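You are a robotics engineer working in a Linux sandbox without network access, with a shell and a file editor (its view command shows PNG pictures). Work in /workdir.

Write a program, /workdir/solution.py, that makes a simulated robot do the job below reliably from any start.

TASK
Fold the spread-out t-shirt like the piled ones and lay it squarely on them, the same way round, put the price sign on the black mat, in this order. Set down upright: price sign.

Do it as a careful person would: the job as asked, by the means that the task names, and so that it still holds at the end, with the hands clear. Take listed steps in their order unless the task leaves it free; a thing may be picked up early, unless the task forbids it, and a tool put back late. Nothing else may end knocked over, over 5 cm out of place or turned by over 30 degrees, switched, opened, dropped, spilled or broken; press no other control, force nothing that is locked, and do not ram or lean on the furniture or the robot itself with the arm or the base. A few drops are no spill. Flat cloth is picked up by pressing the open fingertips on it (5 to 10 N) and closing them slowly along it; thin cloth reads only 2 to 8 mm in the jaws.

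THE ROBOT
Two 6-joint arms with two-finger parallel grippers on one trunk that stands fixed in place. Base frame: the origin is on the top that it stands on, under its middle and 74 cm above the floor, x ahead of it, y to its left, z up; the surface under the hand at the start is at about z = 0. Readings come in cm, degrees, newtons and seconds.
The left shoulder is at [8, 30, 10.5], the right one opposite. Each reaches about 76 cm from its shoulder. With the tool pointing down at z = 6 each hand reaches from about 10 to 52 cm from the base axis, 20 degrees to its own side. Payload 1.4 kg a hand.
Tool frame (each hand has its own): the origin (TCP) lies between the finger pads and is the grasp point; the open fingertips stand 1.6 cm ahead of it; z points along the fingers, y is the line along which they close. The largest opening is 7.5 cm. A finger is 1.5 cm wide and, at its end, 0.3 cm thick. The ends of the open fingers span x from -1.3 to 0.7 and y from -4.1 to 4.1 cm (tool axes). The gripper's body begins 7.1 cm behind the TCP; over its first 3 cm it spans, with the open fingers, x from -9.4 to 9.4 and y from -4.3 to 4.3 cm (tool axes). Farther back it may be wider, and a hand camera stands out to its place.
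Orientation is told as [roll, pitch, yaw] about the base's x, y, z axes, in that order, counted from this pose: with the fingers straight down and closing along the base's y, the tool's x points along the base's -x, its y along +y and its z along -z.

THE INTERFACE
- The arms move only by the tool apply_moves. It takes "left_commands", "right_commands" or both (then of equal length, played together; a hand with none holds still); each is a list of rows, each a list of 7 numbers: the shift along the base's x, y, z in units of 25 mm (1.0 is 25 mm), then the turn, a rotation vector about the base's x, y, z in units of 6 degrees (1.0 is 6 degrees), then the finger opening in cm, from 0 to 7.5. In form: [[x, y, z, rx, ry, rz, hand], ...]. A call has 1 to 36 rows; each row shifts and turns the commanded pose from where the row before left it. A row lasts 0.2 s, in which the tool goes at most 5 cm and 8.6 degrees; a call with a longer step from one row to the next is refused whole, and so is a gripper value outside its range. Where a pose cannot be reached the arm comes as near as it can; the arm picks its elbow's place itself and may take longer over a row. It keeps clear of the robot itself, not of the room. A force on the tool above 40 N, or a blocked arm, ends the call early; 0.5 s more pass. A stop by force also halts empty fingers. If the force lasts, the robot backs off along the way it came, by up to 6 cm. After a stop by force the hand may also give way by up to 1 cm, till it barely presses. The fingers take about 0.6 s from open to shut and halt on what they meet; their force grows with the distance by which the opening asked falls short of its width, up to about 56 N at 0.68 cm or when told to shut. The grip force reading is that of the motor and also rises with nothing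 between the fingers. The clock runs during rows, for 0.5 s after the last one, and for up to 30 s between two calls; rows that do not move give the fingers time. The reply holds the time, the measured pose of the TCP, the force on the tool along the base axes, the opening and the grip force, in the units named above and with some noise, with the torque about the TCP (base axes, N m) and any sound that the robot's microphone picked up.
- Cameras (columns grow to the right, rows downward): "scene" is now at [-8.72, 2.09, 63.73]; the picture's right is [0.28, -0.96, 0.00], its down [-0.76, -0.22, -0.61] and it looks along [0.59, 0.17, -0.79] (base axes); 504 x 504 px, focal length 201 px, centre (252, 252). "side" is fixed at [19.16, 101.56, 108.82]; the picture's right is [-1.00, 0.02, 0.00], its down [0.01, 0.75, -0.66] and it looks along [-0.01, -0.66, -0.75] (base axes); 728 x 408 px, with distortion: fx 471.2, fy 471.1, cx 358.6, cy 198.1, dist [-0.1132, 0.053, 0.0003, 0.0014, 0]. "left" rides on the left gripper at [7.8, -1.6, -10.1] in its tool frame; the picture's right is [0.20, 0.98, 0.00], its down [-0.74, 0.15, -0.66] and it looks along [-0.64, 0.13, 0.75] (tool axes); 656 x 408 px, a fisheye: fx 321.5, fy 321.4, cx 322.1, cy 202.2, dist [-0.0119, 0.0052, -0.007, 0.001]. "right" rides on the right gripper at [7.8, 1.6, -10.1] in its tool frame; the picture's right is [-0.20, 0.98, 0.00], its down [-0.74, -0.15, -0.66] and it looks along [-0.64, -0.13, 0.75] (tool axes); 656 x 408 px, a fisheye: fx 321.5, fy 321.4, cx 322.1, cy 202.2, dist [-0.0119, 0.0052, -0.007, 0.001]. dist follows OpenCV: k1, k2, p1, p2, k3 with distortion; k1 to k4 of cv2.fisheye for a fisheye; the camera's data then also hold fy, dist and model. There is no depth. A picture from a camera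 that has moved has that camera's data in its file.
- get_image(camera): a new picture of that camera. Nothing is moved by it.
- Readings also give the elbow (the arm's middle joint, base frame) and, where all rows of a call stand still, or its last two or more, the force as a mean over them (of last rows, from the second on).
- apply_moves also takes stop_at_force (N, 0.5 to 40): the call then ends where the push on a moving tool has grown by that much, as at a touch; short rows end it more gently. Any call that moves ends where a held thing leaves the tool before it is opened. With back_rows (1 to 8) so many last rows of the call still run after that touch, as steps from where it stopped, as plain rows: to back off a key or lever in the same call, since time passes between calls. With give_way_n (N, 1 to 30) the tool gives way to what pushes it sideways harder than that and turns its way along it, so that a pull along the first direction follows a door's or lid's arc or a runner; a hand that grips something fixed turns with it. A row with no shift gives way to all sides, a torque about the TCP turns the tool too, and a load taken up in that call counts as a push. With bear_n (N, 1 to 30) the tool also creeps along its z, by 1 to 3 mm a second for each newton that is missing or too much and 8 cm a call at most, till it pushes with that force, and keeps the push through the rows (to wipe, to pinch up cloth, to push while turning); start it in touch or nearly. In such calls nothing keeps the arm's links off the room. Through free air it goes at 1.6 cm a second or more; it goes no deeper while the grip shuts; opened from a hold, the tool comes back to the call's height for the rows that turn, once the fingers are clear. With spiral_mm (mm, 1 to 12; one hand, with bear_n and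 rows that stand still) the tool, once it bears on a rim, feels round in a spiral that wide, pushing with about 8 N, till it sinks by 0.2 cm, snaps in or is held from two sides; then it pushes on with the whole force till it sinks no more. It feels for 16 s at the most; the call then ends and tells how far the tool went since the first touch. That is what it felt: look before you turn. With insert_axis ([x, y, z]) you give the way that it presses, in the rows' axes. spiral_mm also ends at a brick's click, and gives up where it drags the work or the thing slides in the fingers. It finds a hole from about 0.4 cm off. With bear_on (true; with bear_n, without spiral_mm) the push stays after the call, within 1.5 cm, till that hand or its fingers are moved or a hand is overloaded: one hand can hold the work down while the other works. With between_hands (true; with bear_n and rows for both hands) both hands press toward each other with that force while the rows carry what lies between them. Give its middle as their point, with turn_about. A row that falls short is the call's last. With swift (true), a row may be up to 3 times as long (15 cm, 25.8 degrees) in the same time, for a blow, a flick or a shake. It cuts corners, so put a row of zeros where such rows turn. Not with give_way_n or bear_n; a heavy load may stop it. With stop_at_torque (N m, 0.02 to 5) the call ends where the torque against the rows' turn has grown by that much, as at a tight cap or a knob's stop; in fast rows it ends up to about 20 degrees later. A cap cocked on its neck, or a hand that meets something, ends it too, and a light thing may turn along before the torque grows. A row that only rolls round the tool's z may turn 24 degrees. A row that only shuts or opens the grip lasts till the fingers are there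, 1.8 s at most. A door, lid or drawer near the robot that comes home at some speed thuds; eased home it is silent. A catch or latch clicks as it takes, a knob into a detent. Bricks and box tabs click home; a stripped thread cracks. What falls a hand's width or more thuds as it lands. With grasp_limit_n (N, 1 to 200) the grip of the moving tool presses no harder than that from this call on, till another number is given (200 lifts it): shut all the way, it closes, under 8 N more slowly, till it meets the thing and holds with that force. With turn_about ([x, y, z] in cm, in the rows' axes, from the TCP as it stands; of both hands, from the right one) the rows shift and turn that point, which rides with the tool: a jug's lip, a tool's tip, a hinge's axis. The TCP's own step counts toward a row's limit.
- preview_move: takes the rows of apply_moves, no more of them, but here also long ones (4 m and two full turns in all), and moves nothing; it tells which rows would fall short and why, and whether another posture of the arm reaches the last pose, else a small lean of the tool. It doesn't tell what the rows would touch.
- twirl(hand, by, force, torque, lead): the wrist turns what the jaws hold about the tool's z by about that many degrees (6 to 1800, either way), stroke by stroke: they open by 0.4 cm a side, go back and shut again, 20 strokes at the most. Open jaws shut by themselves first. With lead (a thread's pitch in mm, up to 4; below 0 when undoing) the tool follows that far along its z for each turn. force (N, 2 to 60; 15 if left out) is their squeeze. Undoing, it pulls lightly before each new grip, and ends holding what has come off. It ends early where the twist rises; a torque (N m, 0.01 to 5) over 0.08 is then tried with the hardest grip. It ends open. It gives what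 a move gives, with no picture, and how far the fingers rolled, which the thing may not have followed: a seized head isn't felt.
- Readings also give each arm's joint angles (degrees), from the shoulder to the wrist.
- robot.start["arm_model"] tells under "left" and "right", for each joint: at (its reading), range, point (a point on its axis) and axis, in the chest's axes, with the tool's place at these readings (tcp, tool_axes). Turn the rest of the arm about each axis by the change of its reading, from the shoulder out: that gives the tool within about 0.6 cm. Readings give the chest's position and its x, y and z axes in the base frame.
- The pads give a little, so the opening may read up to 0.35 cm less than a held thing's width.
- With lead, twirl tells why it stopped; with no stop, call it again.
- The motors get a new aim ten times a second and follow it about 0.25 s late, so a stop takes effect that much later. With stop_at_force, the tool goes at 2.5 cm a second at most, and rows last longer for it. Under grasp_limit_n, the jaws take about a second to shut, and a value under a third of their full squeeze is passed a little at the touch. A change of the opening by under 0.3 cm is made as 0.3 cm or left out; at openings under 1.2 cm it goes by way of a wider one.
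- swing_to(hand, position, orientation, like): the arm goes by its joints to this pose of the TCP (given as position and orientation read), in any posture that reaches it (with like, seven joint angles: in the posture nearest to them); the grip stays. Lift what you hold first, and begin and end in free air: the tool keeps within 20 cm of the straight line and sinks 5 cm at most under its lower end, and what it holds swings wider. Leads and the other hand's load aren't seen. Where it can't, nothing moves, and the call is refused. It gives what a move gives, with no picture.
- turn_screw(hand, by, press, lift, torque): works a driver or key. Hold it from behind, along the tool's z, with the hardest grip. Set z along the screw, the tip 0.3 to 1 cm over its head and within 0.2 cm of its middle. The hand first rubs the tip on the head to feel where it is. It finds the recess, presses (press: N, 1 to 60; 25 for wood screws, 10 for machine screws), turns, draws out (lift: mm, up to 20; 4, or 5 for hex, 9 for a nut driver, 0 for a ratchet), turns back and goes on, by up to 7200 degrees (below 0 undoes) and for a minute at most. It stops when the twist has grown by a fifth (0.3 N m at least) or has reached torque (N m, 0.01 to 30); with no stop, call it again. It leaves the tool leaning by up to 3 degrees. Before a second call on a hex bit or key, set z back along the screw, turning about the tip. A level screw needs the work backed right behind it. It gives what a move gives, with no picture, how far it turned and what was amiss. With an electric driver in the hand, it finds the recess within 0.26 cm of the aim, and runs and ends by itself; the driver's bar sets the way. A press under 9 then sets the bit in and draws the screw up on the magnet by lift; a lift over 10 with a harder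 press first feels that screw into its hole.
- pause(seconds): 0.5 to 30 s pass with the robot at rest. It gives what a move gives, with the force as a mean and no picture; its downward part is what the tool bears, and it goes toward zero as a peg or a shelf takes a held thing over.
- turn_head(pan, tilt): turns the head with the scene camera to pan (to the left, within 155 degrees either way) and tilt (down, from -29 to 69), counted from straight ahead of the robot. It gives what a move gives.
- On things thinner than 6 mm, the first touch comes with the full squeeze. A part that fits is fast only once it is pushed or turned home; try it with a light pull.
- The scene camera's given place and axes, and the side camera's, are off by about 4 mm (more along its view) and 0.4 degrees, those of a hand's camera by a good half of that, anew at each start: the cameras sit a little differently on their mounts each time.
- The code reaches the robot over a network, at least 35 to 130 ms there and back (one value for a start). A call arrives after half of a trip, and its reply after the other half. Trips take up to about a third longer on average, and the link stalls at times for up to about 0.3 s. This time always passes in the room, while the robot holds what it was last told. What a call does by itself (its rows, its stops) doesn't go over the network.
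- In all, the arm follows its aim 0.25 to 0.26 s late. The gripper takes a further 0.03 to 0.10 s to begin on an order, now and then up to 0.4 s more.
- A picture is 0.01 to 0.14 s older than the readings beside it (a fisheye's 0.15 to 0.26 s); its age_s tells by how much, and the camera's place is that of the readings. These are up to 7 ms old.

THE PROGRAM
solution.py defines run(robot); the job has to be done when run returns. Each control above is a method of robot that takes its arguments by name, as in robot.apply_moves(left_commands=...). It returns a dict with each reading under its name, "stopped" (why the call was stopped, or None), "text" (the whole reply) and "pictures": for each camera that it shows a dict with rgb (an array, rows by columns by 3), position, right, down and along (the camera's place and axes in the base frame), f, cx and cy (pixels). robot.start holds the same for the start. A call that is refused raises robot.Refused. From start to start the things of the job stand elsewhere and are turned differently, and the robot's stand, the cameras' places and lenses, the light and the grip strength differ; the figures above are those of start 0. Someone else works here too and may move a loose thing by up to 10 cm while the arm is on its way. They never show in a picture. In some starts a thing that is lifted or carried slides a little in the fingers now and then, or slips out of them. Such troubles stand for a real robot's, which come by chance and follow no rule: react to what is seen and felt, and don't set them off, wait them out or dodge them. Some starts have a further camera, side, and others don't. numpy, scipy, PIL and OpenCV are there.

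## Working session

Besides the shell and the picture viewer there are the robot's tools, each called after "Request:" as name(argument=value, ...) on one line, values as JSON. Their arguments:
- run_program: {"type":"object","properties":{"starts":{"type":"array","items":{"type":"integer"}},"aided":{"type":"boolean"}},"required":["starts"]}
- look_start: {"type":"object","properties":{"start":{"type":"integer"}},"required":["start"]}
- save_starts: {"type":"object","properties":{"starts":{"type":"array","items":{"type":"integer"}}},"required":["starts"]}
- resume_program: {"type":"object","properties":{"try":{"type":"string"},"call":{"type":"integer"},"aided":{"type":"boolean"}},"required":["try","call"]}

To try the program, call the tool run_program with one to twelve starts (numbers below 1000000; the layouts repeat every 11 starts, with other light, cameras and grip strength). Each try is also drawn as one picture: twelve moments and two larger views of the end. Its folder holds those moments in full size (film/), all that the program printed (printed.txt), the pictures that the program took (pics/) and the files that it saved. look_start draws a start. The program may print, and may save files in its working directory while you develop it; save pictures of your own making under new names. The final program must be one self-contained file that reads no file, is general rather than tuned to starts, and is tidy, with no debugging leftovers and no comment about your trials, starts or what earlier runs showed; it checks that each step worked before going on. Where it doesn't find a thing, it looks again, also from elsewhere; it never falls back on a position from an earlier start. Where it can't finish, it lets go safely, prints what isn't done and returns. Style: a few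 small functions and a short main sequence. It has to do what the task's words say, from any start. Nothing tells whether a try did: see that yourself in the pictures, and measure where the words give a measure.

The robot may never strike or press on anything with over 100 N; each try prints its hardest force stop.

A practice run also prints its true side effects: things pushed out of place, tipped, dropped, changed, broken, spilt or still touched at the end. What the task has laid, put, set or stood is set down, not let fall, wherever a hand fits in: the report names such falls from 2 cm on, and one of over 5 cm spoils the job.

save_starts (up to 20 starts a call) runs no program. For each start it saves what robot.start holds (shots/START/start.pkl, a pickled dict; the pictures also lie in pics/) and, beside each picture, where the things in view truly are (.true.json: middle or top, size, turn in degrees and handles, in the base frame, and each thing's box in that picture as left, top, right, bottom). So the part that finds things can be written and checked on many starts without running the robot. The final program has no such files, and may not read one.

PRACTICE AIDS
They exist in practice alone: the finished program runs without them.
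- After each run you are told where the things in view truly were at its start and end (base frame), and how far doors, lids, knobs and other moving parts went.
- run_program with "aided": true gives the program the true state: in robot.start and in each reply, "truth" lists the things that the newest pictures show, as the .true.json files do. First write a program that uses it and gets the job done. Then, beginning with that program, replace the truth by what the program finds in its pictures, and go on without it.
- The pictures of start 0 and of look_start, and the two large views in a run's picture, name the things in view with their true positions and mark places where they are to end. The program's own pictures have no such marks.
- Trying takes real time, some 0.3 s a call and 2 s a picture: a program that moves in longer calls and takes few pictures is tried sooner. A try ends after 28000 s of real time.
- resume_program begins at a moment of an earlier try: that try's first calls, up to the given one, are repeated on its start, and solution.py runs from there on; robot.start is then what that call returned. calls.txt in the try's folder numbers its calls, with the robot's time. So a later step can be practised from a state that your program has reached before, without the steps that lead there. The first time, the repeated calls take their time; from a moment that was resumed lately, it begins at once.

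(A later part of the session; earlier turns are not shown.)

```bash
cd /workdir && wc -l main.py && cat main.py
```

```text
557 main.py
"""Fold the spread-out t-shirt, lay it on the pile, then stand the price sign on the black mat.

The shirt stays print up: its sides and then its lower half are tucked underneath. A folded shirt
needs two hands and only one reaches the pile, so the pile is slid over for the stacking and back
to its place afterwards. Lengths are in cm and angles in degrees; a pose is that of the fingertips.
"""
import cv2
import numpy as np
from scipy import ndimage
from scipy.spatial.transform import Rotation as Rot

TIP = 1.6
UP = np.array([0., 0., 1.])
DOWN = Rot.from_matrix(np.diag([-1., 1., -1.]))
SIDE = {'left': 1, 'right': -1}
CELL = .25
GRID = np.stack(np.meshgrid(np.arange(-8, 66, CELL), np.arange(-46, 72, CELL), [0.], indexing='ij'), -1)[:, :, 0]
FLAT, STRIP, PACKET, PILE, STACK = (.3,), (1.,), (1., 2.), (2., 3.), (2., 5.5)
SIGN_HEIGHT = 6.
P = dict(sb=.0, thin=.12, h=12., back=13., run=12.5, hw=5.5, bias=1.5, grab=2.5, sz=8.5, wide=.5, meet=23, gap=2.,
         seg=4., pz=1.2, rlean=25, llean=15, sf=3, sv=4, stretch=1., lu=16, ru=14, e1=0, e2=0, rt=25, sx=28.5, sa=0)


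class Trouble(Exception):
    """A step did not work."""


def check(fine, what):
    if not fine:
        raise Trouble(what)


# Geometry

def way(angle):
    return np.array([np.cos(np.radians(angle)), np.sin(np.radians(angle)), 0.])


def heading(vector):
    return np.degrees(np.arctan2(vector[1], vector[0]))


def at(point, z):
    return np.array([point[0], point[1], z], float)


def apart(a, b):
    return np.hypot(a[0] - b[0], a[1] - b[1])


def tool(yaw, tilt=0., toward=None):
    """Fingers down and closing across the yaw, their tips leaning by tilt toward a heading."""
    lean = way((yaw if toward is None else toward) - 90) * np.radians(tilt)
    return Rot.from_rotvec(lean) * Rot.from_rotvec(UP * np.radians(yaw)) * DOWN


class Box:
    """A rectangle on the table; for a shirt, u runs from collar to hem and v to the left of that."""

    def __init__(self, centre, angle, length=0., width=0.):
        self.centre, self.angle, self.length, self.width = at(centre, 0), angle, length, width
        self.u, self.v = way(angle), way(angle + 90)

    def spot(self, u, v, z=0.):
        return at(self.centre + u * self.u + v * self.v, z)

    def matches(self, other, cm, degrees):
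        return apart(self.centre, other.centre) < cm and abs(self.angle - other.angle) < degrees


# Motion

class Arm:
    """The arm's reach, from its joint model."""

    def __init__(self, model, chest):
        self.foot, shoulder, _, elbow, pitch, swivel, roll = np.array(model['point']) + chest
        wrist = roll + np.array(model['axis'][6]) * np.dot(swivel - roll, model['axis'][6])
        self.offset = np.array(model['tool_axes']) @ (wrist - model['tcp'] - chest) - UP * TIP
        self.upper, self.fore, self.neck = np.linalg.norm([elbow - shoulder, pitch - elbow, wrist - pitch], axis=1)
        self.out, self.height = apart(shoulder, self.foot), shoulder[2]

    def lean(self, tip, turn, level=False):
        """The tool leaned outward just enough to reach tip; with level, keeping both tips equally high."""
        axis, across = np.cross(turn.apply(UP), way(heading(tip - self.foot))), turn.apply([0, 1, 0])
        if level and abs(axis @ across) > .6 * np.linalg.norm(axis):
            axis = across * (axis @ across)
        turns = Rot.from_rotvec(np.radians(np.arange(85.))[:, None] * axis / np.linalg.norm(axis)) * turn
        wrist, along = tip + turns.apply(self.offset) - at(self.foot, self.height), turns.apply(UP)
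        radius = np.hypot(wrist[:, 0], wrist[:, 1])
        slope = np.arctan2(along[:, 2], (along * wrist)[:, :2].sum(1) / radius)
        slope = np.where(slope > 2, slope - 2 * np.pi, slope)
        r, z = radius - self.out - self.neck * np.cos(slope), wrist[:, 2] - self.neck * np.sin(slope)
        span = np.hypot(r, z)
        bend = np.arccos(np.clip((span ** 2 + self.fore ** 2 - self.upper ** 2) / (2 * span * self.fore), -1, 1))
        fits = (span < self.upper + self.fore - 1) & (np.degrees(np.arctan2(z, r) - bend - slope) < 98)
        return turns[int(np.argmax(fits))]

    def arc(self, start, end):
        """Poses from start to end that swing round the arm's foot and keep the wrist within its range."""
        def polar(tip, turn):
            azimuth = heading(tip - self.foot)
            roll = (heading(turn.apply([0, 1, 0])) - azimuth + 90) % 360 - 180
            return np.array([azimuth, apart(tip, self.foot), tip[2], roll])
        between = np.linspace(polar(*start), polar(*end), 4)[1:-1]
        return [(at(self.foot + way(a) * r, z), tool(a + roll)) for a, r, z, roll in between] + [end]


def row(start, end, opening):
    shift = end[0] - start[0] - (end[1].apply(UP) - start[1].apply(UP)) * TIP
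    return [*shift / 2.5, *np.degrees((end[1] * start[1].inv()).as_rotvec()) / 6, opening]


class Bot:
    """The robot, with its latest readings and the poses and openings last asked of its hands."""

    def __init__(self, robot):
        self.robot, self.now = robot, robot.start
        self.arms = {s: Arm(self.now['arm_model'][s], np.array(self.now['chest position'])) for s in SIDE}
        self.aim = {s: self.pose(s) for s in SIDE}
        self.grip = {s: 7.5 for s in SIDE}

    def pose(self, s):
        turn = Rot.from_euler('xyz', self.now[s + '_orientation'], degrees=True) * DOWN
        return np.array(self.now[s + '_position']) + turn.apply(UP) * TIP, turn

    def opening(self, s):
        return self.now[s + '_opening']

    def snap(self, camera):
        self.now = self.robot.pause(seconds=.5)
        return self.robot.get_image(camera=camera)['pictures'][camera]

    def send(self, rows, press=None):
        """Plays rows, pressing down with that many newtons if asked; False if they were cut short."""
        options = dict(bear_n=press, insert_axis=[0, 0, -1]) if press else {}
        count = len(next(iter(rows.values())))
        for part in np.array_split(np.arange(count), -(-count // 36)):
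            commands = {s + '_commands': np.array(r, float)[part].tolist() for s, r in rows.items()}
            self.now = self.robot.apply_moves(**commands, **options)
            self.grip.update({s: r[part[-1]][6] for s, r in rows.items()})
            if self.now['stopped'] or 'out of reach' in self.now['text']:
                self.aim.update({s: self.pose(s) for s in rows})
                return False
        if press:
            self.aim.update({s: (at(self.aim[s][0], self.pose(s)[0][2] - 1), self.aim[s][1]) for s in rows})
        return True

    def leg(self, goals, openings, step):
        """Rows that take the hands together in straight lines to their goals, step cm a row at most."""
        count = 1
        while True:
            rows, ends = {}, {}
            for s, (tip, turn) in goals.items():
                start, swing = self.aim[s], (turn * self.aim[s][1].inv()).as_rotvec()
                poses = [start]
                for k in np.arange(1, count + 1) / count:
                    point = start[0] + (tip - start[0]) * k
                    poses.append((point, self.arms[s].lean(point, Rot.from_rotvec(swing * k) * start[1])))
                rows[s], ends[s] = [row(a, b, openings[s]) for a, b in zip(poses, poses[1:])], poses[-1]
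            every = np.concatenate(list(rows.values()))
            excess = max(np.linalg.norm(every[:, :3], axis=1).max() * 2.5 / step,
                         np.linalg.norm(every[:, 3:6], axis=1).max() * 6 / 8.5)
            if excess <= 1:
                self.aim.update(ends)
                return rows
            count = int(count * excess) + 1
            check(count < 150, 'a hand has no smooth way to its goal')

    def go(self, paths, step=4.8, press=None, exact=False):
        """Moves the hands through their poses, each with an opening if given; exact makes up for sag."""
        rows, openings = {s: [] for s in paths}, dict(self.grip)
        slack = {s: (self.aim[s][0] - self.pose(s)[0]) * exact for s in paths}
        for keys in zip(*paths.values()):
            openings.update({s: key[2] for s, key in zip(paths, keys) if len(key) > 2})
            goals = {s: (key[0] + slack[s], key[1]) for s, key in zip(paths, keys)}
            for s, new in self.leg(goals, openings, step).items():
                rows[s] += new
        return self.send(rows, press)

    def route(self, s, pose, height):
        """Up to a safe height, round, and to the point that high above pose."""
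        above = at(self.aim[s][0], max(height, self.aim[s][0][2])), self.aim[s][1]
        return [above] + self.arms[s].arc(above, (at(pose[0], height), pose[1]))

    def reaches(self, s, path):
        poses = [self.aim[s]] + [(tip, self.arms[s].lean(tip, turn)) for tip, turn in path]
        rows = np.array([row(a, b, 7.5) for a, b in zip(poses, poses[1:])]).tolist()
        return 'fall short' not in self.robot.preview_move(**{s + '_commands': rows})['text']

    def rest(self, azimuth=62):
        poses = {s: (self.arms[s].foot + 29 * way(azimuth * k), tool(azimuth * k)) for s, k in SIDE.items()}
        self.go({s: self.route(s, poses[s], 15) for s in SIDE})


# Vision

def project(cam, points):
    x, y, z = np.moveaxis((points - cam['position']) @ np.array([cam['right'], cam['down'], cam['along']]).T, -1, 0)
    r = np.hypot(x, y) + 1e-9
    angle = np.arctan2(r, z)
    fisheye = cam.get('model') == 'fisheye'
    scale = (angle * np.polyval([*cam['dist'][::-1], 1], angle ** 2) if fisheye else np.tan(angle)) / r
    pixels = np.stack([cam['cx'] + cam['f'] * x * scale, cam['cy'] + cam.get('fy', cam['f']) * y * scale], -1) - .5
    return np.where(angle[..., None] < 1.05, pixels, -1e3).astype('f4')


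def tints(cam, z):
    """Plans of the table at height z: how much redder, bluer and lighter than the bare wood each cell is."""
    rgb = cv2.remap(cam['rgb'].astype('f4'), project(cam, GRID + UP * z), None, cv2.INTER_LINEAR,
                    borderValue=[np.nan] * 3)
    r, g, b = np.moveaxis(np.log(rgb + 10), -1, 0)
    plans = np.array([r - g, b - g, g])
    return plans - np.median(plans[:, g >= np.nanpercentile(g, 60)], 1)[:, None, None]


def blobs(mask):
    """The points of each patch of a plan that is a centimetre wide or more."""
    labels, count = ndimage.label(ndimage.binary_opening(ndimage.median_filter(mask, 3), np.ones((4, 4))))
    return [GRID[labels == i + 1] for i in range(count)]


def cloths(cam, heights, region=True):
    """Footprints of the red things in a region that are seen to fill the given heights."""
    masks = [ndimage.binary_fill_holes(tints(cam, z)[:2].sum(0) > .5) for z in heights]
    return [points for points in blobs(np.all(masks, 0) & region) if len(points) * CELL ** 2 > 200]


def outline(points, angle, skip=.15):
    """The box round a garment, along its sides; the share skip at the collar end is left out of these."""
    for _ in range(4):
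        u, v = points @ way(angle), points @ way(angle + 90)
        near, far = np.percentile(u, [.05, 99.5])
        cuts = np.arange(near + skip * (far - near), far - 2.5)
        sides = np.array([np.percentile(v[abs(u - cut) < 1], [0, 100]) for cut in cuts])
        middle, half = sides.mean(1), len(cuts) // 2
        change = np.degrees(np.arctan(np.median(middle[-half:] - middle[:half]) / (len(cuts) - half)))
        angle += change
    angle -= change
    right, left = np.median(sides, 0)
    far = np.median([u[abs(v - cut) < 1].max() for cut in np.arange(right + 1, left - 1)])
    return Box((near + far) / 2 * way(angle) + (right + left) / 2 * way(angle + 90), angle, far - near, left - right)


def find_garment(cam, guess, heights, skip=.15, region=True):
    """The red garment that lies nearest to the guessed place."""
    found = cloths(cam, heights, region)
    return found and outline(min(found, key=lambda p: apart(p.mean(0), guess.centre)), guess.angle, skip)


def find_shirt_and_pile(cam):
    shirts, piles = cloths(cam, FLAT), sorted(cloths(cam, PILE), key=len)
    if len(piles) == 2:
        shirt, pile = outline(max(shirts, key=len), 0, .52), outline(piles[0], 0)
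        return 1 < pile.length / pile.width < 1.5 and (shirt, pile)


def find_sign(cam, guess=None):
    """The sign's top: of the brown rectangles of its size, near the guess if any, the one with the sharpest edges."""
    def mean(plan, kernel):
        return cv2.filter2D(np.float32(plan), -1, kernel / kernel.sum())
    red, blue, light = plans = np.nan_to_num(tints(cam, SIGN_HEIGHT))
    brown = (light < -.3) & (red + blue > .03) & ((red + blue < .55) | (light < -1.2)) & (red - blue > -.1)
    region = np.linalg.norm(GRID - guess.centre, axis=2) < 12 if guess else (light > -1.25) & (GRID[..., 0] < 55)
    slopes, patch = np.array(np.gradient(plans, axis=(1, 2))), GRID[:41, :41] - GRID[20, 20]
    best, sign = P['sb'], None
    for angle in range(0, 180, 3):
        u, v = way(angle), way(angle + 90)
        score = region * mean(brown, (abs(patch @ u) < 3.6) & (abs(patch @ v) < 1.2)) ** 3
        for across, along, half, span in (u, v, 4, 1.6), (v, u, 1.6, 4):
            edges = np.minimum(abs(np.tensordot(across[:2], slopes, 1)).sum(0) / .2, 1)
            for side in half, -half:
                score *= mean(edges, (abs(patch @ across - side) < CELL) & (abs(patch @ along) < span)) ** (span / 4)
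        if score.max() > best:
            best, sign = score.max(), Box(GRID.reshape(-1, 3)[score.argmax()], angle)
    P['score'] = best
    return sign


def find_mat(cam):
    red, blue, light = tints(cam, .2)
    for points in blobs((light < -.5) & (red - blue < -.1)):
        centre, size, angle = cv2.minAreaRect(np.float32(points[:, :2]))
        if 8.3 < min(size) and max(size) < 14 and len(points) * CELL ** 2 > .85 * size[0] * size[1]:
            return Box(centre, angle + 90 * (size[0] < size[1]))


def look(bot, what, find, *args):
    """Finds a thing with the head camera, if need be with the arms and the head turned elsewhere."""
    for azimuth, pan in (62, None), (85, 25), (40, 0):
        bot.rest(azimuth)
        if pan is not None:
            bot.robot.turn_head(pan=pan, tilt=60)
        found = find(bot.snap('scene'), *args)
        if found:
            return found
    raise Trouble(f'{what} is not to be seen')


def look_for_mat(bot):
    """Searches the left arm's side of the table with its hand camera, then measures from close above."""
    for azimuth in 50, 85, 15, -20, 120:
        bot.go({'left': bot.route('left', (bot.arms['left'].foot + 28 * way(azimuth), tool(azimuth)), 24)})
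        mat = find_mat(bot.snap('left'))
        if mat:
            yaw = heading(mat.centre - bot.arms['left'].foot)
            bot.go({'left': [(at(mat.centre, 14), tool(yaw))]})
            return find_mat(bot.snap('left')) or mat
    raise Trouble('the black mat is not to be seen')


# Handling cloth

def let_go(bot, aways, opening=2.5):
    bot.go({s: [(tip + UP * .1, turn, opening), (tip + UP * .2, turn), (tip + away + UP * .5, turn),
                (tip + away + UP * 8, turn)] for s, away in aways.items() for tip, turn in [bot.aim[s]]}, 3)


def pinch(bot, spots, opening):
    """Presses the open fingertips on the cloth and closes them along it; a hand that gets none tries again."""
    spots = {s: (tip, bot.arms[s].lean(tip + UP * 3.5, turn, True)) for s, (tip, turn) in spots.items()}
    bot.go({s: bot.route(s, spot, 12) for s, spot in spots.items()})
    for force in 6, 8, 9:
        bot.go({s: [(tip + UP * 3.5, turn, opening)] for s, (tip, turn) in spots.items()}, 3)
        bot.go({s: [(tip + UP * .8, turn)] for s, (tip, turn) in spots.items()}, 1.5, exact=True)
        closing = [opening] * 5 + list(np.arange(opening - .5, 1.3, -.5)) + [0, 0, 0]
        bot.send({s: [[0, 0, -.001, 0, 0, 0, gap] for gap in closing] for s in spots}, force)
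        spots = {s: spot for s, spot in spots.items() if bot.opening(s) < (P['thin'] if force < 7 else .12)}
        if not spots:
            return
        let_go(bot, {s: 0 for s in spots})
    raise Trouble('the fingers got no hold of the cloth')


def carry(bot, paths, step):
    moved = bot.go(paths, step)
    check(all(bot.opening(s) > .1 for s in paths), 'the shirt slipped out of the fingers')
    return moved


def slide(bot, shirt, goal, holds, stretch=0.):
    """Slides and turns the shirt under lightly pressed fingertips; holds are (u, v, yaw, tilt) on it for each hand."""
    def poses(share, heights):
        box = Box(shirt.centre + (goal.centre - shirt.centre) * share, shirt.angle + (goal.angle - shirt.angle) * share)
        return {s: (box.spot(u + np.sign(u) * stretch * share ** .5, v, heights[s]), tool(box.angle + yaw, tilt), 6)
                for s, (u, v, yaw, tilt) in holds.items()}
    start = poses(0, dict.fromkeys(holds, 1.))
    bot.go({s: bot.route(s, pose[:2], 12) + [(at(pose[0], 5), *pose[1:]), pose] for s, pose in start.items()})
    bot.send({s: [[0, 0, 0, 0, 0, 0, 6]] * 4 for s in holds}, P['sf'])
    steps = [poses(share, {s: bot.aim[s][0][2] for s in holds}) for share in np.linspace(0, 1, 9)[1:]]
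    bot.go({s: [step[s] for step in steps] for s in holds}, P['sv'], P['sf'])
    bot.go({s: [(at(tip, 9), turn)] for s in holds for tip, turn in [bot.pose(s)]}, 4)


def bring(bot, shirt, goal, holds, *sight):
    """Slides the shirt until it is seen to lie at the goal."""
    for _ in range(3):
        slide(bot, shirt, Box(goal.centre, goal.angle + np.clip(goal.angle - shirt.angle, -3, 3)), holds, P['stretch'])
        shirt = look(bot, 'the shirt', find_garment, goal, *sight)
        if shirt.matches(goal, 2.2, 4.5):
            return shirt
    raise Trouble('the shirt does not follow the hands')


def tuck_side(bot, shirt, side, flap):
    """Lifts the shirt by a fold line at hem and shoulder and lays it down over the side that hangs from it."""
    inward, line = -side * shirt.v, side * (shirt.width / 2 - flap)
    spots = {'left': shirt.spot(shirt.length / 2 - 3, line), 'right': shirt.spot(3.8 - shirt.length / 2, line - side * .4)}

    def path(*keys):
        return {s: [(at(spots[s] + inward * d + shirt.u * .4 * k, z), tool(shirt.angle, tilt, heading(inward)))
                    for d, z, tilt in keys] for s, k in SIDE.items()}
    pinch(bot, {s: (spot, tool(shirt.angle)) for s, spot in spots.items()}, 4.5)
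    tilts, drag = ((22, 20, 15), 1.5) if side > 0 else ((-8, 0, 0), 2.5)
    carry(bot, path((2, 4, 0), (13.5, 17.5, tilts[0])), 3)
    carry(bot, path((10.5, 11, tilts[1]), (6 - drag, 4.5, tilts[2]), (1.25 - drag, 1.5, tilts[2])), 2)
    let_go(bot, dict.fromkeys(SIDE, -1.5 * inward))
    folded = look(bot, 'the shirt', find_garment, shirt, *((FLAT, .52) if side < 0 else (STRIP,)))
    check(abs(folded.width - shirt.width + flap) < 3, 'a side of the shirt did not fold under')
    return folded


def abreast(keys, half):
    """Paths for two hands that lean together over a strip's edges, from keys of (middle point, heading)."""
    return {s: [(point + k * half * way(angle + 90), tool(angle - 90 * k, 25 + 7 * k)) for point, angle in keys]
            for s, k in SIDE.items()}


def pinch_across(bot, strip, u, z, opening):
    """Takes the strip at both edges; gives half the span at which the hands hold it taut."""
    pinch(bot, {s: p[0] for s, p in abreast([(strip.spot(u, 0, z), strip.angle)], strip.width / 2 - 1.9).items()}, opening)
    return apart(bot.pose('left')[0], bot.pose('right')[0]) / 2 + .6


def tuck_hem(bot, strip):
    """Lifts the strip by its middle, draws the hem in and lays the upper half down over it."""
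    def path(*keys):
        return abreast([(strip.spot(P['bias'] + u, 0, z), strip.angle) for u, z in keys], half)
    half = pinch_across(bot, strip, P['bias'], 0, P['hw'])
    h, back, run = P['h'], P['back'], P['run']
    carry(bot, path((-1, 4.5), (-5, h), (-back, h)), 3)
    carry(bot, path((run * .4 - back, h - 1), (run * .8 - back, h / 2 + 1.5), (run - back, 3)), 3)
    let_go(bot, dict.fromkeys(SIDE, 1.5 * strip.u))
    packet = look(bot, 'the shirt', find_garment, Box(strip.spot(-10, 0), strip.angle), PACKET)
    check(packet.length < .7 * strip.length, 'the hem did not fold under')
    return packet


def stack(bot, packet, pile):
    """Draws the packet by its fold up onto the pile, whose edge combs the lower half flat."""
    u = packet.length / 2 - P['grab']
    half = pinch_across(bot, packet, u, 1.5, 4.5)
    start, end = packet.spot(u, 0), pile.spot(pile.length / 2 - .8, 0)
    keys = [(at(start + (end - start) * share, z), pile.angle) for share, z in ((.4, P['sz']), (.7, 8), (1, 6.5))]
    carry(bot, abreast([(at(start, P['sz']), packet.angle)] + keys, half), 2)
    let_go(bot, dict.fromkeys(SIDE, 1.5 * pile.u))
    stacked = look(bot, 'the pile', find_garment, pile, STACK)
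    check(max(stacked.length - pile.length, stacked.width - pile.width) < 5, 'the shirt is not square on the pile')
    return stacked


def push(bot, s, pile, goal, side, tilt):
    """Pushes the pile by the foot of one side (1 for its left) along a smooth curve to the goal."""
    chord = goal.centre - pile.centre
    share = np.linspace(0, 1, int(np.linalg.norm(chord) / P['seg']) + 2)[:, None]
    first, last = (-side * box.v * np.linalg.norm(chord) for box in (pile, goal))
    points = pile.centre + share ** 2 * (3 - 2 * share) * chord + share * (1 - share) * ((1 - share) * first - share * last)
    courses = 6 * share * (1 - share) * chord + (1 - share) * (1 - 3 * share) * first - share * (2 - 3 * share) * last
    keys = [(points[0], courses[0], gap) for gap in (5.5, 3.5)] + [(*key, 1.4) for key in zip(points, courses)]
    path = []
    for point, course, gap in keys:
        tip, angle = at(point - way(heading(course)) * (pile.width / 2 + gap), P['pz']), heading(course)
        path.append((tip, bot.arms[s].lean(tip + UP, tool(angle + 90 + 90 * SIDE[s], tilt, angle), True)))
    tip, turn = path[0]
    bot.go({s: bot.route(s, path[0], 14) + [(at(tip, 3), turn, 7.5)]})
    for pose in path:
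        if not bot.go({s: [pose]}, 2, exact=True) and bot.now['stopped']:
            break
    tip, turn = bot.aim[s]
    bot.go({s: [(at(tip + side * goal.v * 4, z), turn) for z in (3, 14)]}, 4)


# The sign

def sign_grip(bot, s, sign):
    """A pose that takes the sign by its faces and keeps the hand clear of the robot."""
    azimuth = heading(sign.centre - bot.arms[s].foot)
    yaw = azimuth + (sign.angle - azimuth + 90) % 180 - 90
    for shift in 0, 1.3, -1.3, 2.5, -2.5:
        for tilt in 0, 20, -20:
            tip, turn = sign.spot(shift, 0, 2.5), tool(yaw, tilt)
            if bot.reaches(s, bot.route(s, (tip, turn), 14) + [(tip - UP, turn)]):
                return tip, turn, yaw, tilt
    raise Trouble('the sign stands where no hand fits')


def carry_sign(bot, s, sign, goal):
    """One try at taking the sign, carrying it just above the table and setting it down at the goal."""
    for _ in range(4):
        tip, turn, yaw, tilt = sign_grip(bot, s, sign)
        bot.go({s: [key + (7.5,) for key in bot.route(s, (tip, turn), 14)]})
        before, sign = sign, find_sign(bot.snap(s), sign)
        if not sign:
            return
        if apart(sign.centre, before.centre) < .6:
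            break
    else:
        return
    tip, turn, yaw, tilt = sign_grip(bot, s, sign)
    if bot.go({s: [(tip, turn)]}, 2, exact=True):
        bot.go({s: [(*bot.aim[s], 0)] * 4})
    if 2 < bot.opening(s) < 4.2:
        shift, end = (tip - sign.centre) @ way(yaw), goal.centre - bot.arms[s].foot
        yaw_end = heading(end) + (goal.angle - heading(end) + 90) % 180 - 90
        place = at(goal.centre + shift * way(yaw_end), 4.5), tool(yaw_end, tilt)
        clear = at((22, min(max(tip[1], -10), 10)), 4.5), turn
        bot.go({s: [(tip + UP * 2, turn), clear] + bot.arms[s].arc(clear, place)}, 3, exact=True)
        if bot.opening(s) > 2:
            bot.go({s: [(place[0] - UP * 1.5, place[1])]}, 1, exact=True)
            bot.send({s: [[0, 0, -.001, 0, 0, 0, 0]] * 4}, 3)
    tip, turn = bot.pose(s)
    bot.go({s: [(tip, turn, gap) for gap in (4, 5, 7.5)] + [(at(tip, 14), turn)]}, 2)


def move_sign(bot, s, goal, within):
    """Moves the sign until it is seen standing at the goal."""
    sign = None
    for _ in range(5):
        carry_sign(bot, s, sign or look(bot, 'the upright sign', find_sign), goal)
        sign = find_sign(bot.snap(s), goal)
        if sign and apart(sign.centre, goal.centre) < within:
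            return
    raise Trouble('the sign did not get to its place')


# The job

def fold_shirt(bot, shirt, width):
    """Side folds with the shirt aslant, where the arms don't cross; then the hem, with it straight ahead."""
    shirt = bring(bot, shirt, Box((31.5, 8), 62), {'left': (12, 10, 0, 0), 'right': (-14, -11, 0, 0)}, FLAT, .52)
    flap = (shirt.width - width - P['wide']) / 2
    strip = tuck_side(bot, tuck_side(bot, shirt, -1, flap), 1, flap)
    holds = {'left': (P['lu'], -P['e1'], 0, 0), 'right': (-P['ru'], P['e2'], 90, P['rt'])}
    return tuck_hem(bot, bring(bot, strip, Box((P['sx'], 10), P['sa']), holds, STRIP))


def fetch_pile(bot, pile, packet):
    goal = Box(packet.spot((packet.length + pile.length) / 2 + P['gap'], 0), packet.angle)
    for _ in range(3):
        push(bot, 'left', pile, goal, 1, 0)
        seen = look(bot, 'the pile', find_garment, goal, PILE, 0, (GRID - goal.spot(2 - pile.length / 2, 0)) @ goal.u > 0)
        pile = Box(seen.spot((seen.length - pile.length) / 2, 0), seen.angle, pile.length, pile.width)
        if (pile.centre - goal.centre) @ goal.v < 1.5:
            return pile
        goal = Box(pile.centre - pile.v * ((pile.centre - goal.centre) @ goal.v), pile.angle)
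    raise Trouble('the pile does not slide')


def return_pile(bot, pile, home):
    for _ in range(4):
        if pile.centre[1] < P['meet'] - 5:
            push(bot, 'right', pile, Box(pile.centre + (home.centre - pile.centre) * (P['meet'] - pile.centre[1]) / (home.centre[1] - pile.centre[1]), home.angle), -1, P['rlean'])
        else:
            push(bot, 'left', pile, home, -1, P['llean'])
        seen = look(bot, 'the pile', find_garment, Box(pile.spot(0, 15), home.angle), STACK)
        pile = Box(seen.centre, seen.angle, pile.length, pile.width)
        if pile.matches(home, 3.5, 15):
            return
    raise Trouble('the pile is not back in its place')


def do_job(bot, steps):
    if apart(look(bot, 'the upright sign', find_sign).centre, (31.5, 8)) < 33:
        move_sign(bot, 'right', Box((27, -33), 0), 4)
    shirt, pile = look(bot, 'the shirt or the pile', find_shirt_and_pile)
    packet = fold_shirt(bot, shirt, pile.width)
    steps.pop(0)
    home = look(bot, 'the pile', find_garment, pile, PILE)
    pile = fetch_pile(bot, home, packet)
    stack(bot, packet, pile)
    return_pile(bot, pile, home)
    steps.pop(0)
    if look(bot, 'the upright sign', find_sign).centre[1] < -3:
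        move_sign(bot, 'right', Box((26, 2), 0), 5)
    move_sign(bot, 'left', look_for_mat(bot), 2)
    bot.rest()


def run(robot):
    bot = Bot(robot)
    steps = ['fold the shirt', 'lay it on the pile', 'put the sign on the mat']
    try:
        do_job(bot, steps)
    except (Trouble, robot.Refused) as trouble:
        print(f'Stopped: {trouble}. Not done: {", ".join(steps)}.')
        let_go(bot, dict.fromkeys(SIDE, 0), 7.5)
        bot.rest()
```

```bash
cd /workdir && cat mk.sh quiet.py dev.py && cat tmp/sg7.py && cat seq.py && cat chk.py
```

```text
#!/bin/bash
# usage: mk.sh "VARIANTS-expression" "starts" [experiment.py]
cat quiet.py main.py dev.py model.txt $3 > solution.py
echo "VARIANTS = ${1:-None}" >> solution.py
python3 -c "
from tools import start
print('KEYS =',[float(start(s)['pictures']['scene']['f']) for s in ${2:-range(12)}])" >> solution.py
python3 -c "import ast;ast.parse(open('/workdir/solution.py').read())"
import builtins
_log = open('log.txt', 'w', buffering=1)
def print(*a, **k): builtins.print(*a, file=_log, **k)


# ---- dev only
np.set_printoptions(precision=1, suppress=True, linewidth=250)
import sys as _sys
VARIANTS = None
FAKE = False


def _who():
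    f, names = _sys._getframe(2), []
    while f:
        n = f.f_code.co_name
        if n not in ('send', 'go', 'run', '_run', 'do_job', '<dictcomp>', '<module>', 'carry', 'fold_shirt') and f.f_globals is globals():
            names.append(n)
        f = f.f_back
    return '<'.join(names[:3])


def _truth(r):
    for t in r.get('truth') or []:
        if 'corners' in t:
            print('    T shirt', t['corners'], t['top_z'], 'own', t['own_corners'], 'neck', t.get('neck'))
        elif 'fold' in t['name'] or 'sign' in t['name']:
            print('    T', t['name'][:6], t.get('centre'), t.get('yaw'), t.get('tilt'))


class Spy:
    def __init__(self, robot):
        self.r, self.start, self.Refused, self.n, self.pic = robot, robot.start, robot.Refused, 0, 0

    def apply_moves(self, **k):
        r = self.r.apply_moves(**k)
        self.n += 1
        line = f"#{self.n} {r['time_s']:.0f}s {_who()}"
        for s in SIDE:
            if s + '_commands' in k:
                turn = Rot.from_euler('xyz', r[s + '_orientation'], degrees=True) * DOWN
                tip = np.array(r[s + '_position']) + turn.apply(UP) * TIP
                line += f" |{s[0]} {tip} k{np.degrees(np.arcsin(turn.apply([0, 1, 0])[2])):.0f} t{np.degrees(np.arccos(min(1, -turn.apply(UP)[2]))):.0f} F{np.round(r[s + '_wrist_force']).astype(int)} g{r[s + '_opening']:.2f}"
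        if r['stopped'] or 'out of reach' in r['text']:
            line += ' STOP ' + str(r['stopped']) + ' ' + r['text'][:200].replace('\n', ' ')
        print(line)
        return r

    def get_image(self, camera):
        r = self.r.get_image(camera=camera)
        self.n += 1
        print(f'#{self.n} pic {camera}')
        if camera == 'scene':
            _truth(r)
        return r

    def __getattr__(self, name):
        def call(**k):
            r = getattr(self.r, name)(**k)
            self.n += 1
            if name != 'pause':
                print(f'#{self.n} {name}', r['text'][:120].replace('\n', ' ') if name == 'preview_move' else k)
            return r
        return call


Box.__repr__ = lambda b: f'<{b.centre[:2]} a={b.angle:.1f} {b.length:.1f}x{b.width:.1f}>'
_look, _run, _find_sign = look, run, find_sign


def look(bot, what, find, *args):
    if FAKE:
        bot.rest()
        found = fake_look(bot, what, find, *args)
    else:
        found = _look(bot, what, find, *args)
    print('  SEEN', what, found)
    return found


def find_sign(cam, guess=None):
    found = FAKE_SIGN[0] if FAKE else _find_sign(cam, guess)
    print('  sign', found, '%.2f' % P.get('score', 0))
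    return found


def run(robot):
    robot.start.setdefault('arm_model', MODEL)
    if VARIANTS and 'scene' in robot.start['pictures']:
        f = robot.start['pictures']['scene']['f']
        k = int(np.argmin(np.abs(np.array(KEYS) - f)))
        P.update(VARIANTS[k % len(VARIANTS)] if abs(KEYS[k] - f) < .002 else {})
    print(P)
    (globals().get('experiment') or _run)(Spy(robot))
import sys,glob,json,time; sys.path.insert(0,'/workdir')
from main import *
from tools import loadpic,start,ortho
np.set_printoptions(precision=2,suppress=True,linewidth=200)
def truth(s):
    for f in glob.glob(f'shots/{s}/pics/*.true.json'):
        for t in json.load(open(f))['things']:
            if t['name']=='price sign': return Box(t['centre'],t['yaw'])
for s in (0,1,2,4,6,8,11):
    p=[q for q in sorted(glob.glob(f'runs/023_start{s}/pics/*right.png')) if not q.split('/')[-1].startswith('000')][0]
    T=truth(s); cam=loadpic(p); t0=time.time(); b=find_sign(cam,T); sc=P['score']
    find_sign(cam,Box(T.centre+(14,8,0),0))
    print(s,b.centre[:2]-T.centre[:2],(b.angle-T.angle+90)%180-90,'%.2f fp %.2f'%(sc,P['score']),'%.1fs'%(time.time()-t0))
items=[(s,start(s)['pictures']['scene']) for s in range(60)]
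for d in sorted(glob.glob('runs/023_start*')):
    items.append((int(d.split('start')[1]),loadpic(sorted(glob.glob(d+'/pics/*scene.png'))[1])))
S=[]
import main
for s,cam in items:
    T=truth(s); b=find_sign(cam); sc=P['score']
    if apart(b.centre,T.centre)>1.5: print('bad',s,b.centre,sc); continue
    from tools import project as pj
    u,v=pj(cam,at(T.centre,3)); cam=dict(cam); cam['rgb']=cam['rgb'].copy(); cv2.circle(cam['rgb'],(int(u),int(v)),20,(200,160,110),-1)
    find_sign(cam)
    S.append([*(b.centre-T.centre)[:2],(b.angle-T.angle+90)%180-90,sc,P['score']])
S=np.array(S); print(len(S),S.mean(0),S.std(0),S.min(0),S.max(0),np.sort(S[:,3])[:5],np.sort(S[:,4])[-8:],sep='\n')
"""seq.py RUN starts first last z scale [x0 x1 y0 y1]: ortho of each scene picture in which cloth was looked for"""
import sys,glob,re
from tools import *
run=sys.argv[1]; starts=eval(sys.argv[2]); sel=eval(sys.argv[3]); z=float(sys.argv[4]); S=float(sys.argv[5]); box=eval(sys.argv[6]) if len(sys.argv)>6 else (2,62,-18,42)
def looks(d):
    ps=[p for p in sorted(glob.glob(f'{d}/pics/*scene.png')) if not p.split('/')[-1].startswith('000')]
    out=[];k=-1;who=''
    for l in open(d+'/log.txt'):
        if 'rest<' in l: who=l.split()[2].split('<')[-1] if False else who
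        if l.startswith('#') and 'pic scene' in l: k+=1
        elif l.startswith('#') and 'rest' not in l and 'pic' not in l and 'turn_head' not in l: who=l.split()[2].split('<')[-1]
        if 'SEEN the' in l and 'sign' not in l: out.append((ps[k],who))
    return out
if __name__=='__main__':
    rows=[]
    for s in starts:
        L=looks(f'runs/{run}_start{s}')
        L=[l for l in L if l[1] in sel] if isinstance(sel[0],str) else [L[i] for i in sel if -len(L)<=i<len(L)]
        row=[]
        for p,who in L:
            im=ortho(loadpic(p),z=z,x=box[:2],y=box[2:],s=S,grid=False); cv2.putText(im,f'{s} {who}',(3,14),0,.45,(0,255,255),1); row.append(im)
        rows.append(row)
    if len(sys.argv)>7:
        n=int(sys.argv[7]); al=sum(rows,[]); rows=[al[i:i+n] for i in range(0,len(al),n)]
    n=max(map(len,rows)); blank=next(r for r in rows if r)[0]*0
    cv2.imwrite('tmp/z.png',np.vstack([np.hstack(r+[blank]*(n-len(r))) for r in rows if r]))
import sys, io, contextlib, numpy as np
import fake
src=open('main.py').read()+open('dev.py').read()+open('model.txt').read()
G={'__name__':'sol'}; exec(compile(src,'sol','exec'),G)
G['FAKE']=True; Box=G['Box']
i=int(sys.argv[1]); G['P'].update(eval(sys.argv[2]) if len(sys.argv)>2 else {})
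R=fake.Fake(i,True); cam=R.start['pictures']['scene']
G['FAKE_SIGN']=[G['_find_sign'](cam)]
st={'w':32.6,'pile':Box((43.6,52.5),1,22.2,17.5)}
def fake_look(bot,what,find,*a):
    who=sys._getframe(2).f_code.co_name; loc=sys._getframe(2).f_locals
    if 'sign' in what: return G['FAKE_SIGN'][0]
    if find is G['find_shirt_and_pile']: return G['outline'](max(G['cloths'](cam,G['FLAT']),key=len),0,.52),st['pile']
    g=a[0]
    if who=='tuck_side': st['w']-=loc['flap']; return Box(g.spot(0,-loc['side']*loc['flap']/2),g.angle,43.8,st['w'])
    if who=='tuck_hem': return Box(g.spot(.5,0),g.angle,23,18)
    if what=='the shirt': return Box(g.centre,g.angle,43.8,st['w'])
    if who=='return_pile': return st['pile']
    if who=='fetch_pile': return Box(g.spot(1,0),g.angle,20.2,17.5)
    return st['pile']
G['fake_look']=fake_look
_push=G['push']
def push(bot,s,pile,goal,side,tilt): _push(bot,s,pile,goal,side,tilt); st['pile']=Box(goal.centre,goal.angle,22.2,17.5)
G['push']=push
_cs=G['carry_sign']
def cs(bot,s,sign,goal):
    R.thick=3.1; _cs(bot,s,sign,goal); R.thick=.3; G['FAKE_SIGN'][0]=Box(goal.centre,goal.angle,8,3.2)
G['carry_sign']=cs
G['find_mat']=lambda cam: Box((21,47),90,11.6,10)
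buf=io.StringIO()
try:
    with contextlib.redirect_stdout(buf): G['run'](R)
finally:
    L=buf.getvalue().splitlines()
    for k,l in enumerate(L):
        if '!!!' in l: print(l[7:110],'<<',L[k+1][:60])
        elif len(sys.argv)>3 and l.startswith('#') and 'pic' not in l: print(l[:150])
    print(L[-1][:100], 'time %.0f'%R.t)
```

```bash
cd /workdir && python3 - <<'E'
s=open('main.py').read()
s=s.replace("return cv2.filter2D(np.float32(plan), -1, kernel / kernel.sum())","return abs(cv2.filter2D(np.float32(plan), -1, kernel / kernel.sum()))")
open('main.py','w').write(s)
E
time python3 tmp/sg7.py
```

```text
0 [0.1 1.3] 2.0 0.87 fp 0.21 6.9s
1 [-1.55  1.1 ] 1.0 0.87 fp 0.03 7.1s
2 [ 0.05 -0.25] 0.0 0.72 fp 0.19 6.7s
4 [-2.95  4.25] 1.0 0.75 fp 0.56 6.8s
6 [-1.95  0.9 ] -1.0 0.90 fp 0.23 7.0s
8 [-0.75  1.6 ] -1.0 0.87 fp 0.24 7.1s
11 [0.1 1.3] 5.0 0.85 fp 0.20 6.8s
72
[-0.13  0.09 -0.01  0.8   0.44]
[0.39 0.37 1.15 0.06 0.12]
[-1.05 -1.   -2.    0.61  0.22]
[0.7  0.85 4.   0.93 0.74]
[0.61 0.68 0.71 0.72 0.72]
[0.58 0.58 0.64 0.65 0.66 0.69 0.7  0.74]
real	8m39.304s
user	17m3.051s
sys	0m1.984s
```

```bash
cd /workdir && cat runs/023_start4/log.txt | cut -c1-200 | head -40; ls runs/023_start4 runs/023_start4/pics | head -60; cat tools.py
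```

```text
{'thin': 0.12, 'h': 12.0, 'back': 13.0, 'run': 15.0, 'hw': 5.5, 'bias': 1.5, 'e1': 0, 'e2': 5, 'grab': 2.5, 'sz': 8.5, 'lean': 25, 'wide': 0.5, 'half': 20, 'meet': 24}
#1 3s rest<look<look |l [19.7 56.  14.7] t3 F[2 5 3] g7.49 |r [ 19.7 -55.7  14.8] t2 F[ 4 -6  3] g7.49
#2 pic scene
    T shirt [[24.5, -15.0, 0.3], [58.1, -2.8, 0.2], [54.6, 30.3, 0.2], [19.2, 35.2, 0.3]] 0.9 own [[58.1, -2.8, 0.2], [54.6, 30.3, 0.2], [19.2, 35.2, 0.3], [24.5, -15.0, 0.3]] neck [13.1, 9.2, 0.2]
    T price  [7.7, -9.5, 3.0] -133.0 0
    T folded [44.2, 52.2, 3.1] 91.0 0
    T folded [43.1, 52.9, 1.0] 89.0 0
  sign <[ 7.6 -9.7] a=47.0 8.3x3.2>
  SEEN the upright sign <[ 7.6 -9.7] a=47.0 8.3x3.2>
#3 4s rest<look<look |l [19.6 56.  14.7] t3 F[3 5 2] g7.49 |r [ 19.6 -55.7  14.7] t2 F[ 3 -5  3] g7.49
#4 pic scene
    T shirt [[24.5, -15.0, 0.3], [58.1, -2.8, 0.2], [54.6, 30.3, 0.2], [19.2, 35.2, 0.3]] 0.9 own [[58.1, -2.8, 0.2], [54.6, 30.3, 0.2], [19.2, 35.2, 0.3], [24.5, -15.0, 0.3]] neck [13.1, 9.2, 0.2]
    T price  [7.7, -9.5, 3.0] -133.0 0
    T folded [44.2, 52.2, 3.1] 91.0 0
    T folded [43.1, 52.9, 1.0] 89.0 0
  sign <[ 7.7 -9.7] a=47.3 8.1x3.2>
  SEEN the upright sign <[ 7.7 -9.7] a=47.3 8.1x3.2>
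#5 preview_move every row is in reach
#6 8s carry_sign<move_sign |r [ 7.6 -9.6 11. ] t1 F[1 3 2] g7.49
#7 pic right
  sign <[ 5.2 -5.3] a=45.0 8.0x2.5>
#8 preview_move right hand would fall short: row 5 (row 5: the arm would meet the robot's body; short by 7.5 cm and 0.0 degrees; no clea
#9 preview_move right hand would fall short: row 5 (row 5: the arm would meet the robot's body; short by 7.4 cm and 0.0 degrees; no clea
#10 preview_move right hand would fall short: row 5 (row 5: the arm would meet the robot's body; short by 7.2 cm and 3.0 degrees; no clea
#11 preview_move right hand would fall short: row 5 (row 5: the arm would meet the robot's body; short by 7.0 cm and 0.0 degrees; no clea
#12 preview_move right hand would fall short: row 5 (row 5: the arm would meet the robot's body; short by 7.4 cm and 0.0 degrees; no clea
#13 preview_move right hand would fall short: row 5 (row 5: the arm would meet the robot's body; short by 4.6 cm and 3.0 degrees; no clea
#14 preview_move right hand would fall short: row 5 (row 5: the arm would meet the robot's body; short by 7.2 cm and 0.0 degrees; no clea
#15 preview_move right hand would fall short: row 5 (row 5: the arm would meet the robot's body; short by 6.7 cm and 0.0 degrees; no clea
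#16 preview_move right hand would fall short: row 5 (row 5: the arm would meet the robot's body; short by 7.3 cm and 3.0 degrees; no clea
#17 preview_move right hand would fall short: row 5 (row 5: the arm would meet the robot's body; short by 4.6 cm and 0.0 degrees; no clea
#18 preview_move right hand would fall short: row 5 (row 5: the arm would meet the robot's body; short by 6.2 cm and 0.0 degrees; no clea
#19 preview_move right hand would fall short: row 5 (row 5: the arm would meet the robot's body; short by 3.7 cm and 3.0 degrees; no clea
#20 preview_move right hand would fall short: row 5 (row 5: the arm would meet the robot's body; short by 6.7 cm and 0.0 degrees; no clea
#21 preview_move right hand would fall short: row 5 (row 5: the arm would meet the robot's body; short by 5.2 cm and 0.0 degrees; no clea
#22 preview_move right hand would fall short: row 5 (row 5: the arm would meet the robot's body; short by 7.1 cm and 3.0 degrees; no clea
Stopped: the sign stands where no hand fits. Not done: fold the shirt, lay it on the pile, put the sign on the mat.
#23 12s let_go |l [19.6 55.7 22.4] t20 F[ 0  0 -3] g7.49 |r [ 7.8 -9.7 18.5] t12 F[-2  0 -3] g7.49
#24 16s rest |l [19.6 55.8 15.6] t4 F[0 0 3] g7.49 |r [ 19.5 -55.4  14.9] t3 F[-2  5 -4] g7.49
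runs/023_start4:
calls.txt
film
film.png
log.txt
pics
printed.txt
solution.py

runs/023_start4/pics:
000_left.json
000_left.png
000_right.json
000_right.png
000_scene.json
000_scene.png
000_side.json
000_side.png
002_scene.json
002_scene.png
004_scene.json
004_scene.png
007_right.json
007_right.png
import numpy as np, cv2, pickle, json
def project(cam, P):
    P=np.asarray(P,float)
    d=P-np.asarray(cam['position'],float)
    x=d@np.asarray(cam['right']); y=d@np.asarray(cam['down']); z=d@np.asarray(cam['along'])
    fy=cam.get('fy',cam['f'])
    if cam.get('model')=='fisheye':
        r=np.hypot(x,y); t=np.arctan2(r,z); k=cam['dist']
        td=t*(1+k[0]*t**2+k[1]*t**4+k[2]*t**6+k[3]*t**8); s=td/np.maximum(r,1e-9)
        u,v=x*s,y*s; ok=t<1.25
    else:
        ok=z>1; z=np.maximum(z,1); u,v=x/z,y/z
        if 'dist' in cam:
            k1,k2,p1,p2,k3=cam['dist']; r2=u*u+v*v; g=1+k1*r2+k2*r2**2+k3*r2**3
            u,v=u*g+2*p1*u*v+p2*(r2+2*u*u), v*g+p1*(r2+2*v*v)+2*p2*u*v
    return np.stack([np.where(ok,cam['cx']+cam['f']*u,-1e4),np.where(ok,cam['cy']+fy*v,-1e4)],-1)
def ortho(cam,z=0.3,x=(-10,70),y=(-45,75),s=8,grid=True):
    xs=x[1]-(np.arange(int((x[1]-x[0])*s))+.5)/s; ys=y[1]-(np.arange(int((y[1]-y[0])*s))+.5)/s
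    X,Y=np.meshgrid(xs,ys,indexing='ij')
    uv=project(cam,np.stack([X,Y,np.full_like(X,z)],-1)).astype(np.float32)-0.5
    im=cv2.remap(cam['rgb'],uv[...,0],uv[...,1],cv2.INTER_CUBIC)[:,:,::-1].copy()
    if grid:
        for gx in range(int(np.ceil(x[0]/10))*10,int(x[1]),10):
            for gy in range(int(np.ceil(y[0]/10))*10,int(y[1]),10):
                p=(int((y[1]-gy)*s),int((x[1]-gx)*s)); cv2.drawMarker(im,p,(255,255,0),cv2.MARKER_CROSS,7)
                if gx==int(np.ceil(x[0]/10))*10: cv2.putText(im,str(gy),(p[0]+3,p[1]-3),0,.4,(255,255,0))
                if gy==int(np.ceil(y[0]/10))*10: cv2.putText(im,str(gx),(p[0]-22,p[1]-3),0,.4,(255,255,0))
    return im
def loadpic(path):
    cam=json.load(open(path[:-4]+'.json')); cam['rgb']=cv2.imread(path)[:,:,::-1].copy(); return cam
def start(i): return pickle.load(open(f'/workdir/shots/{i}/start.pkl','rb'))
```

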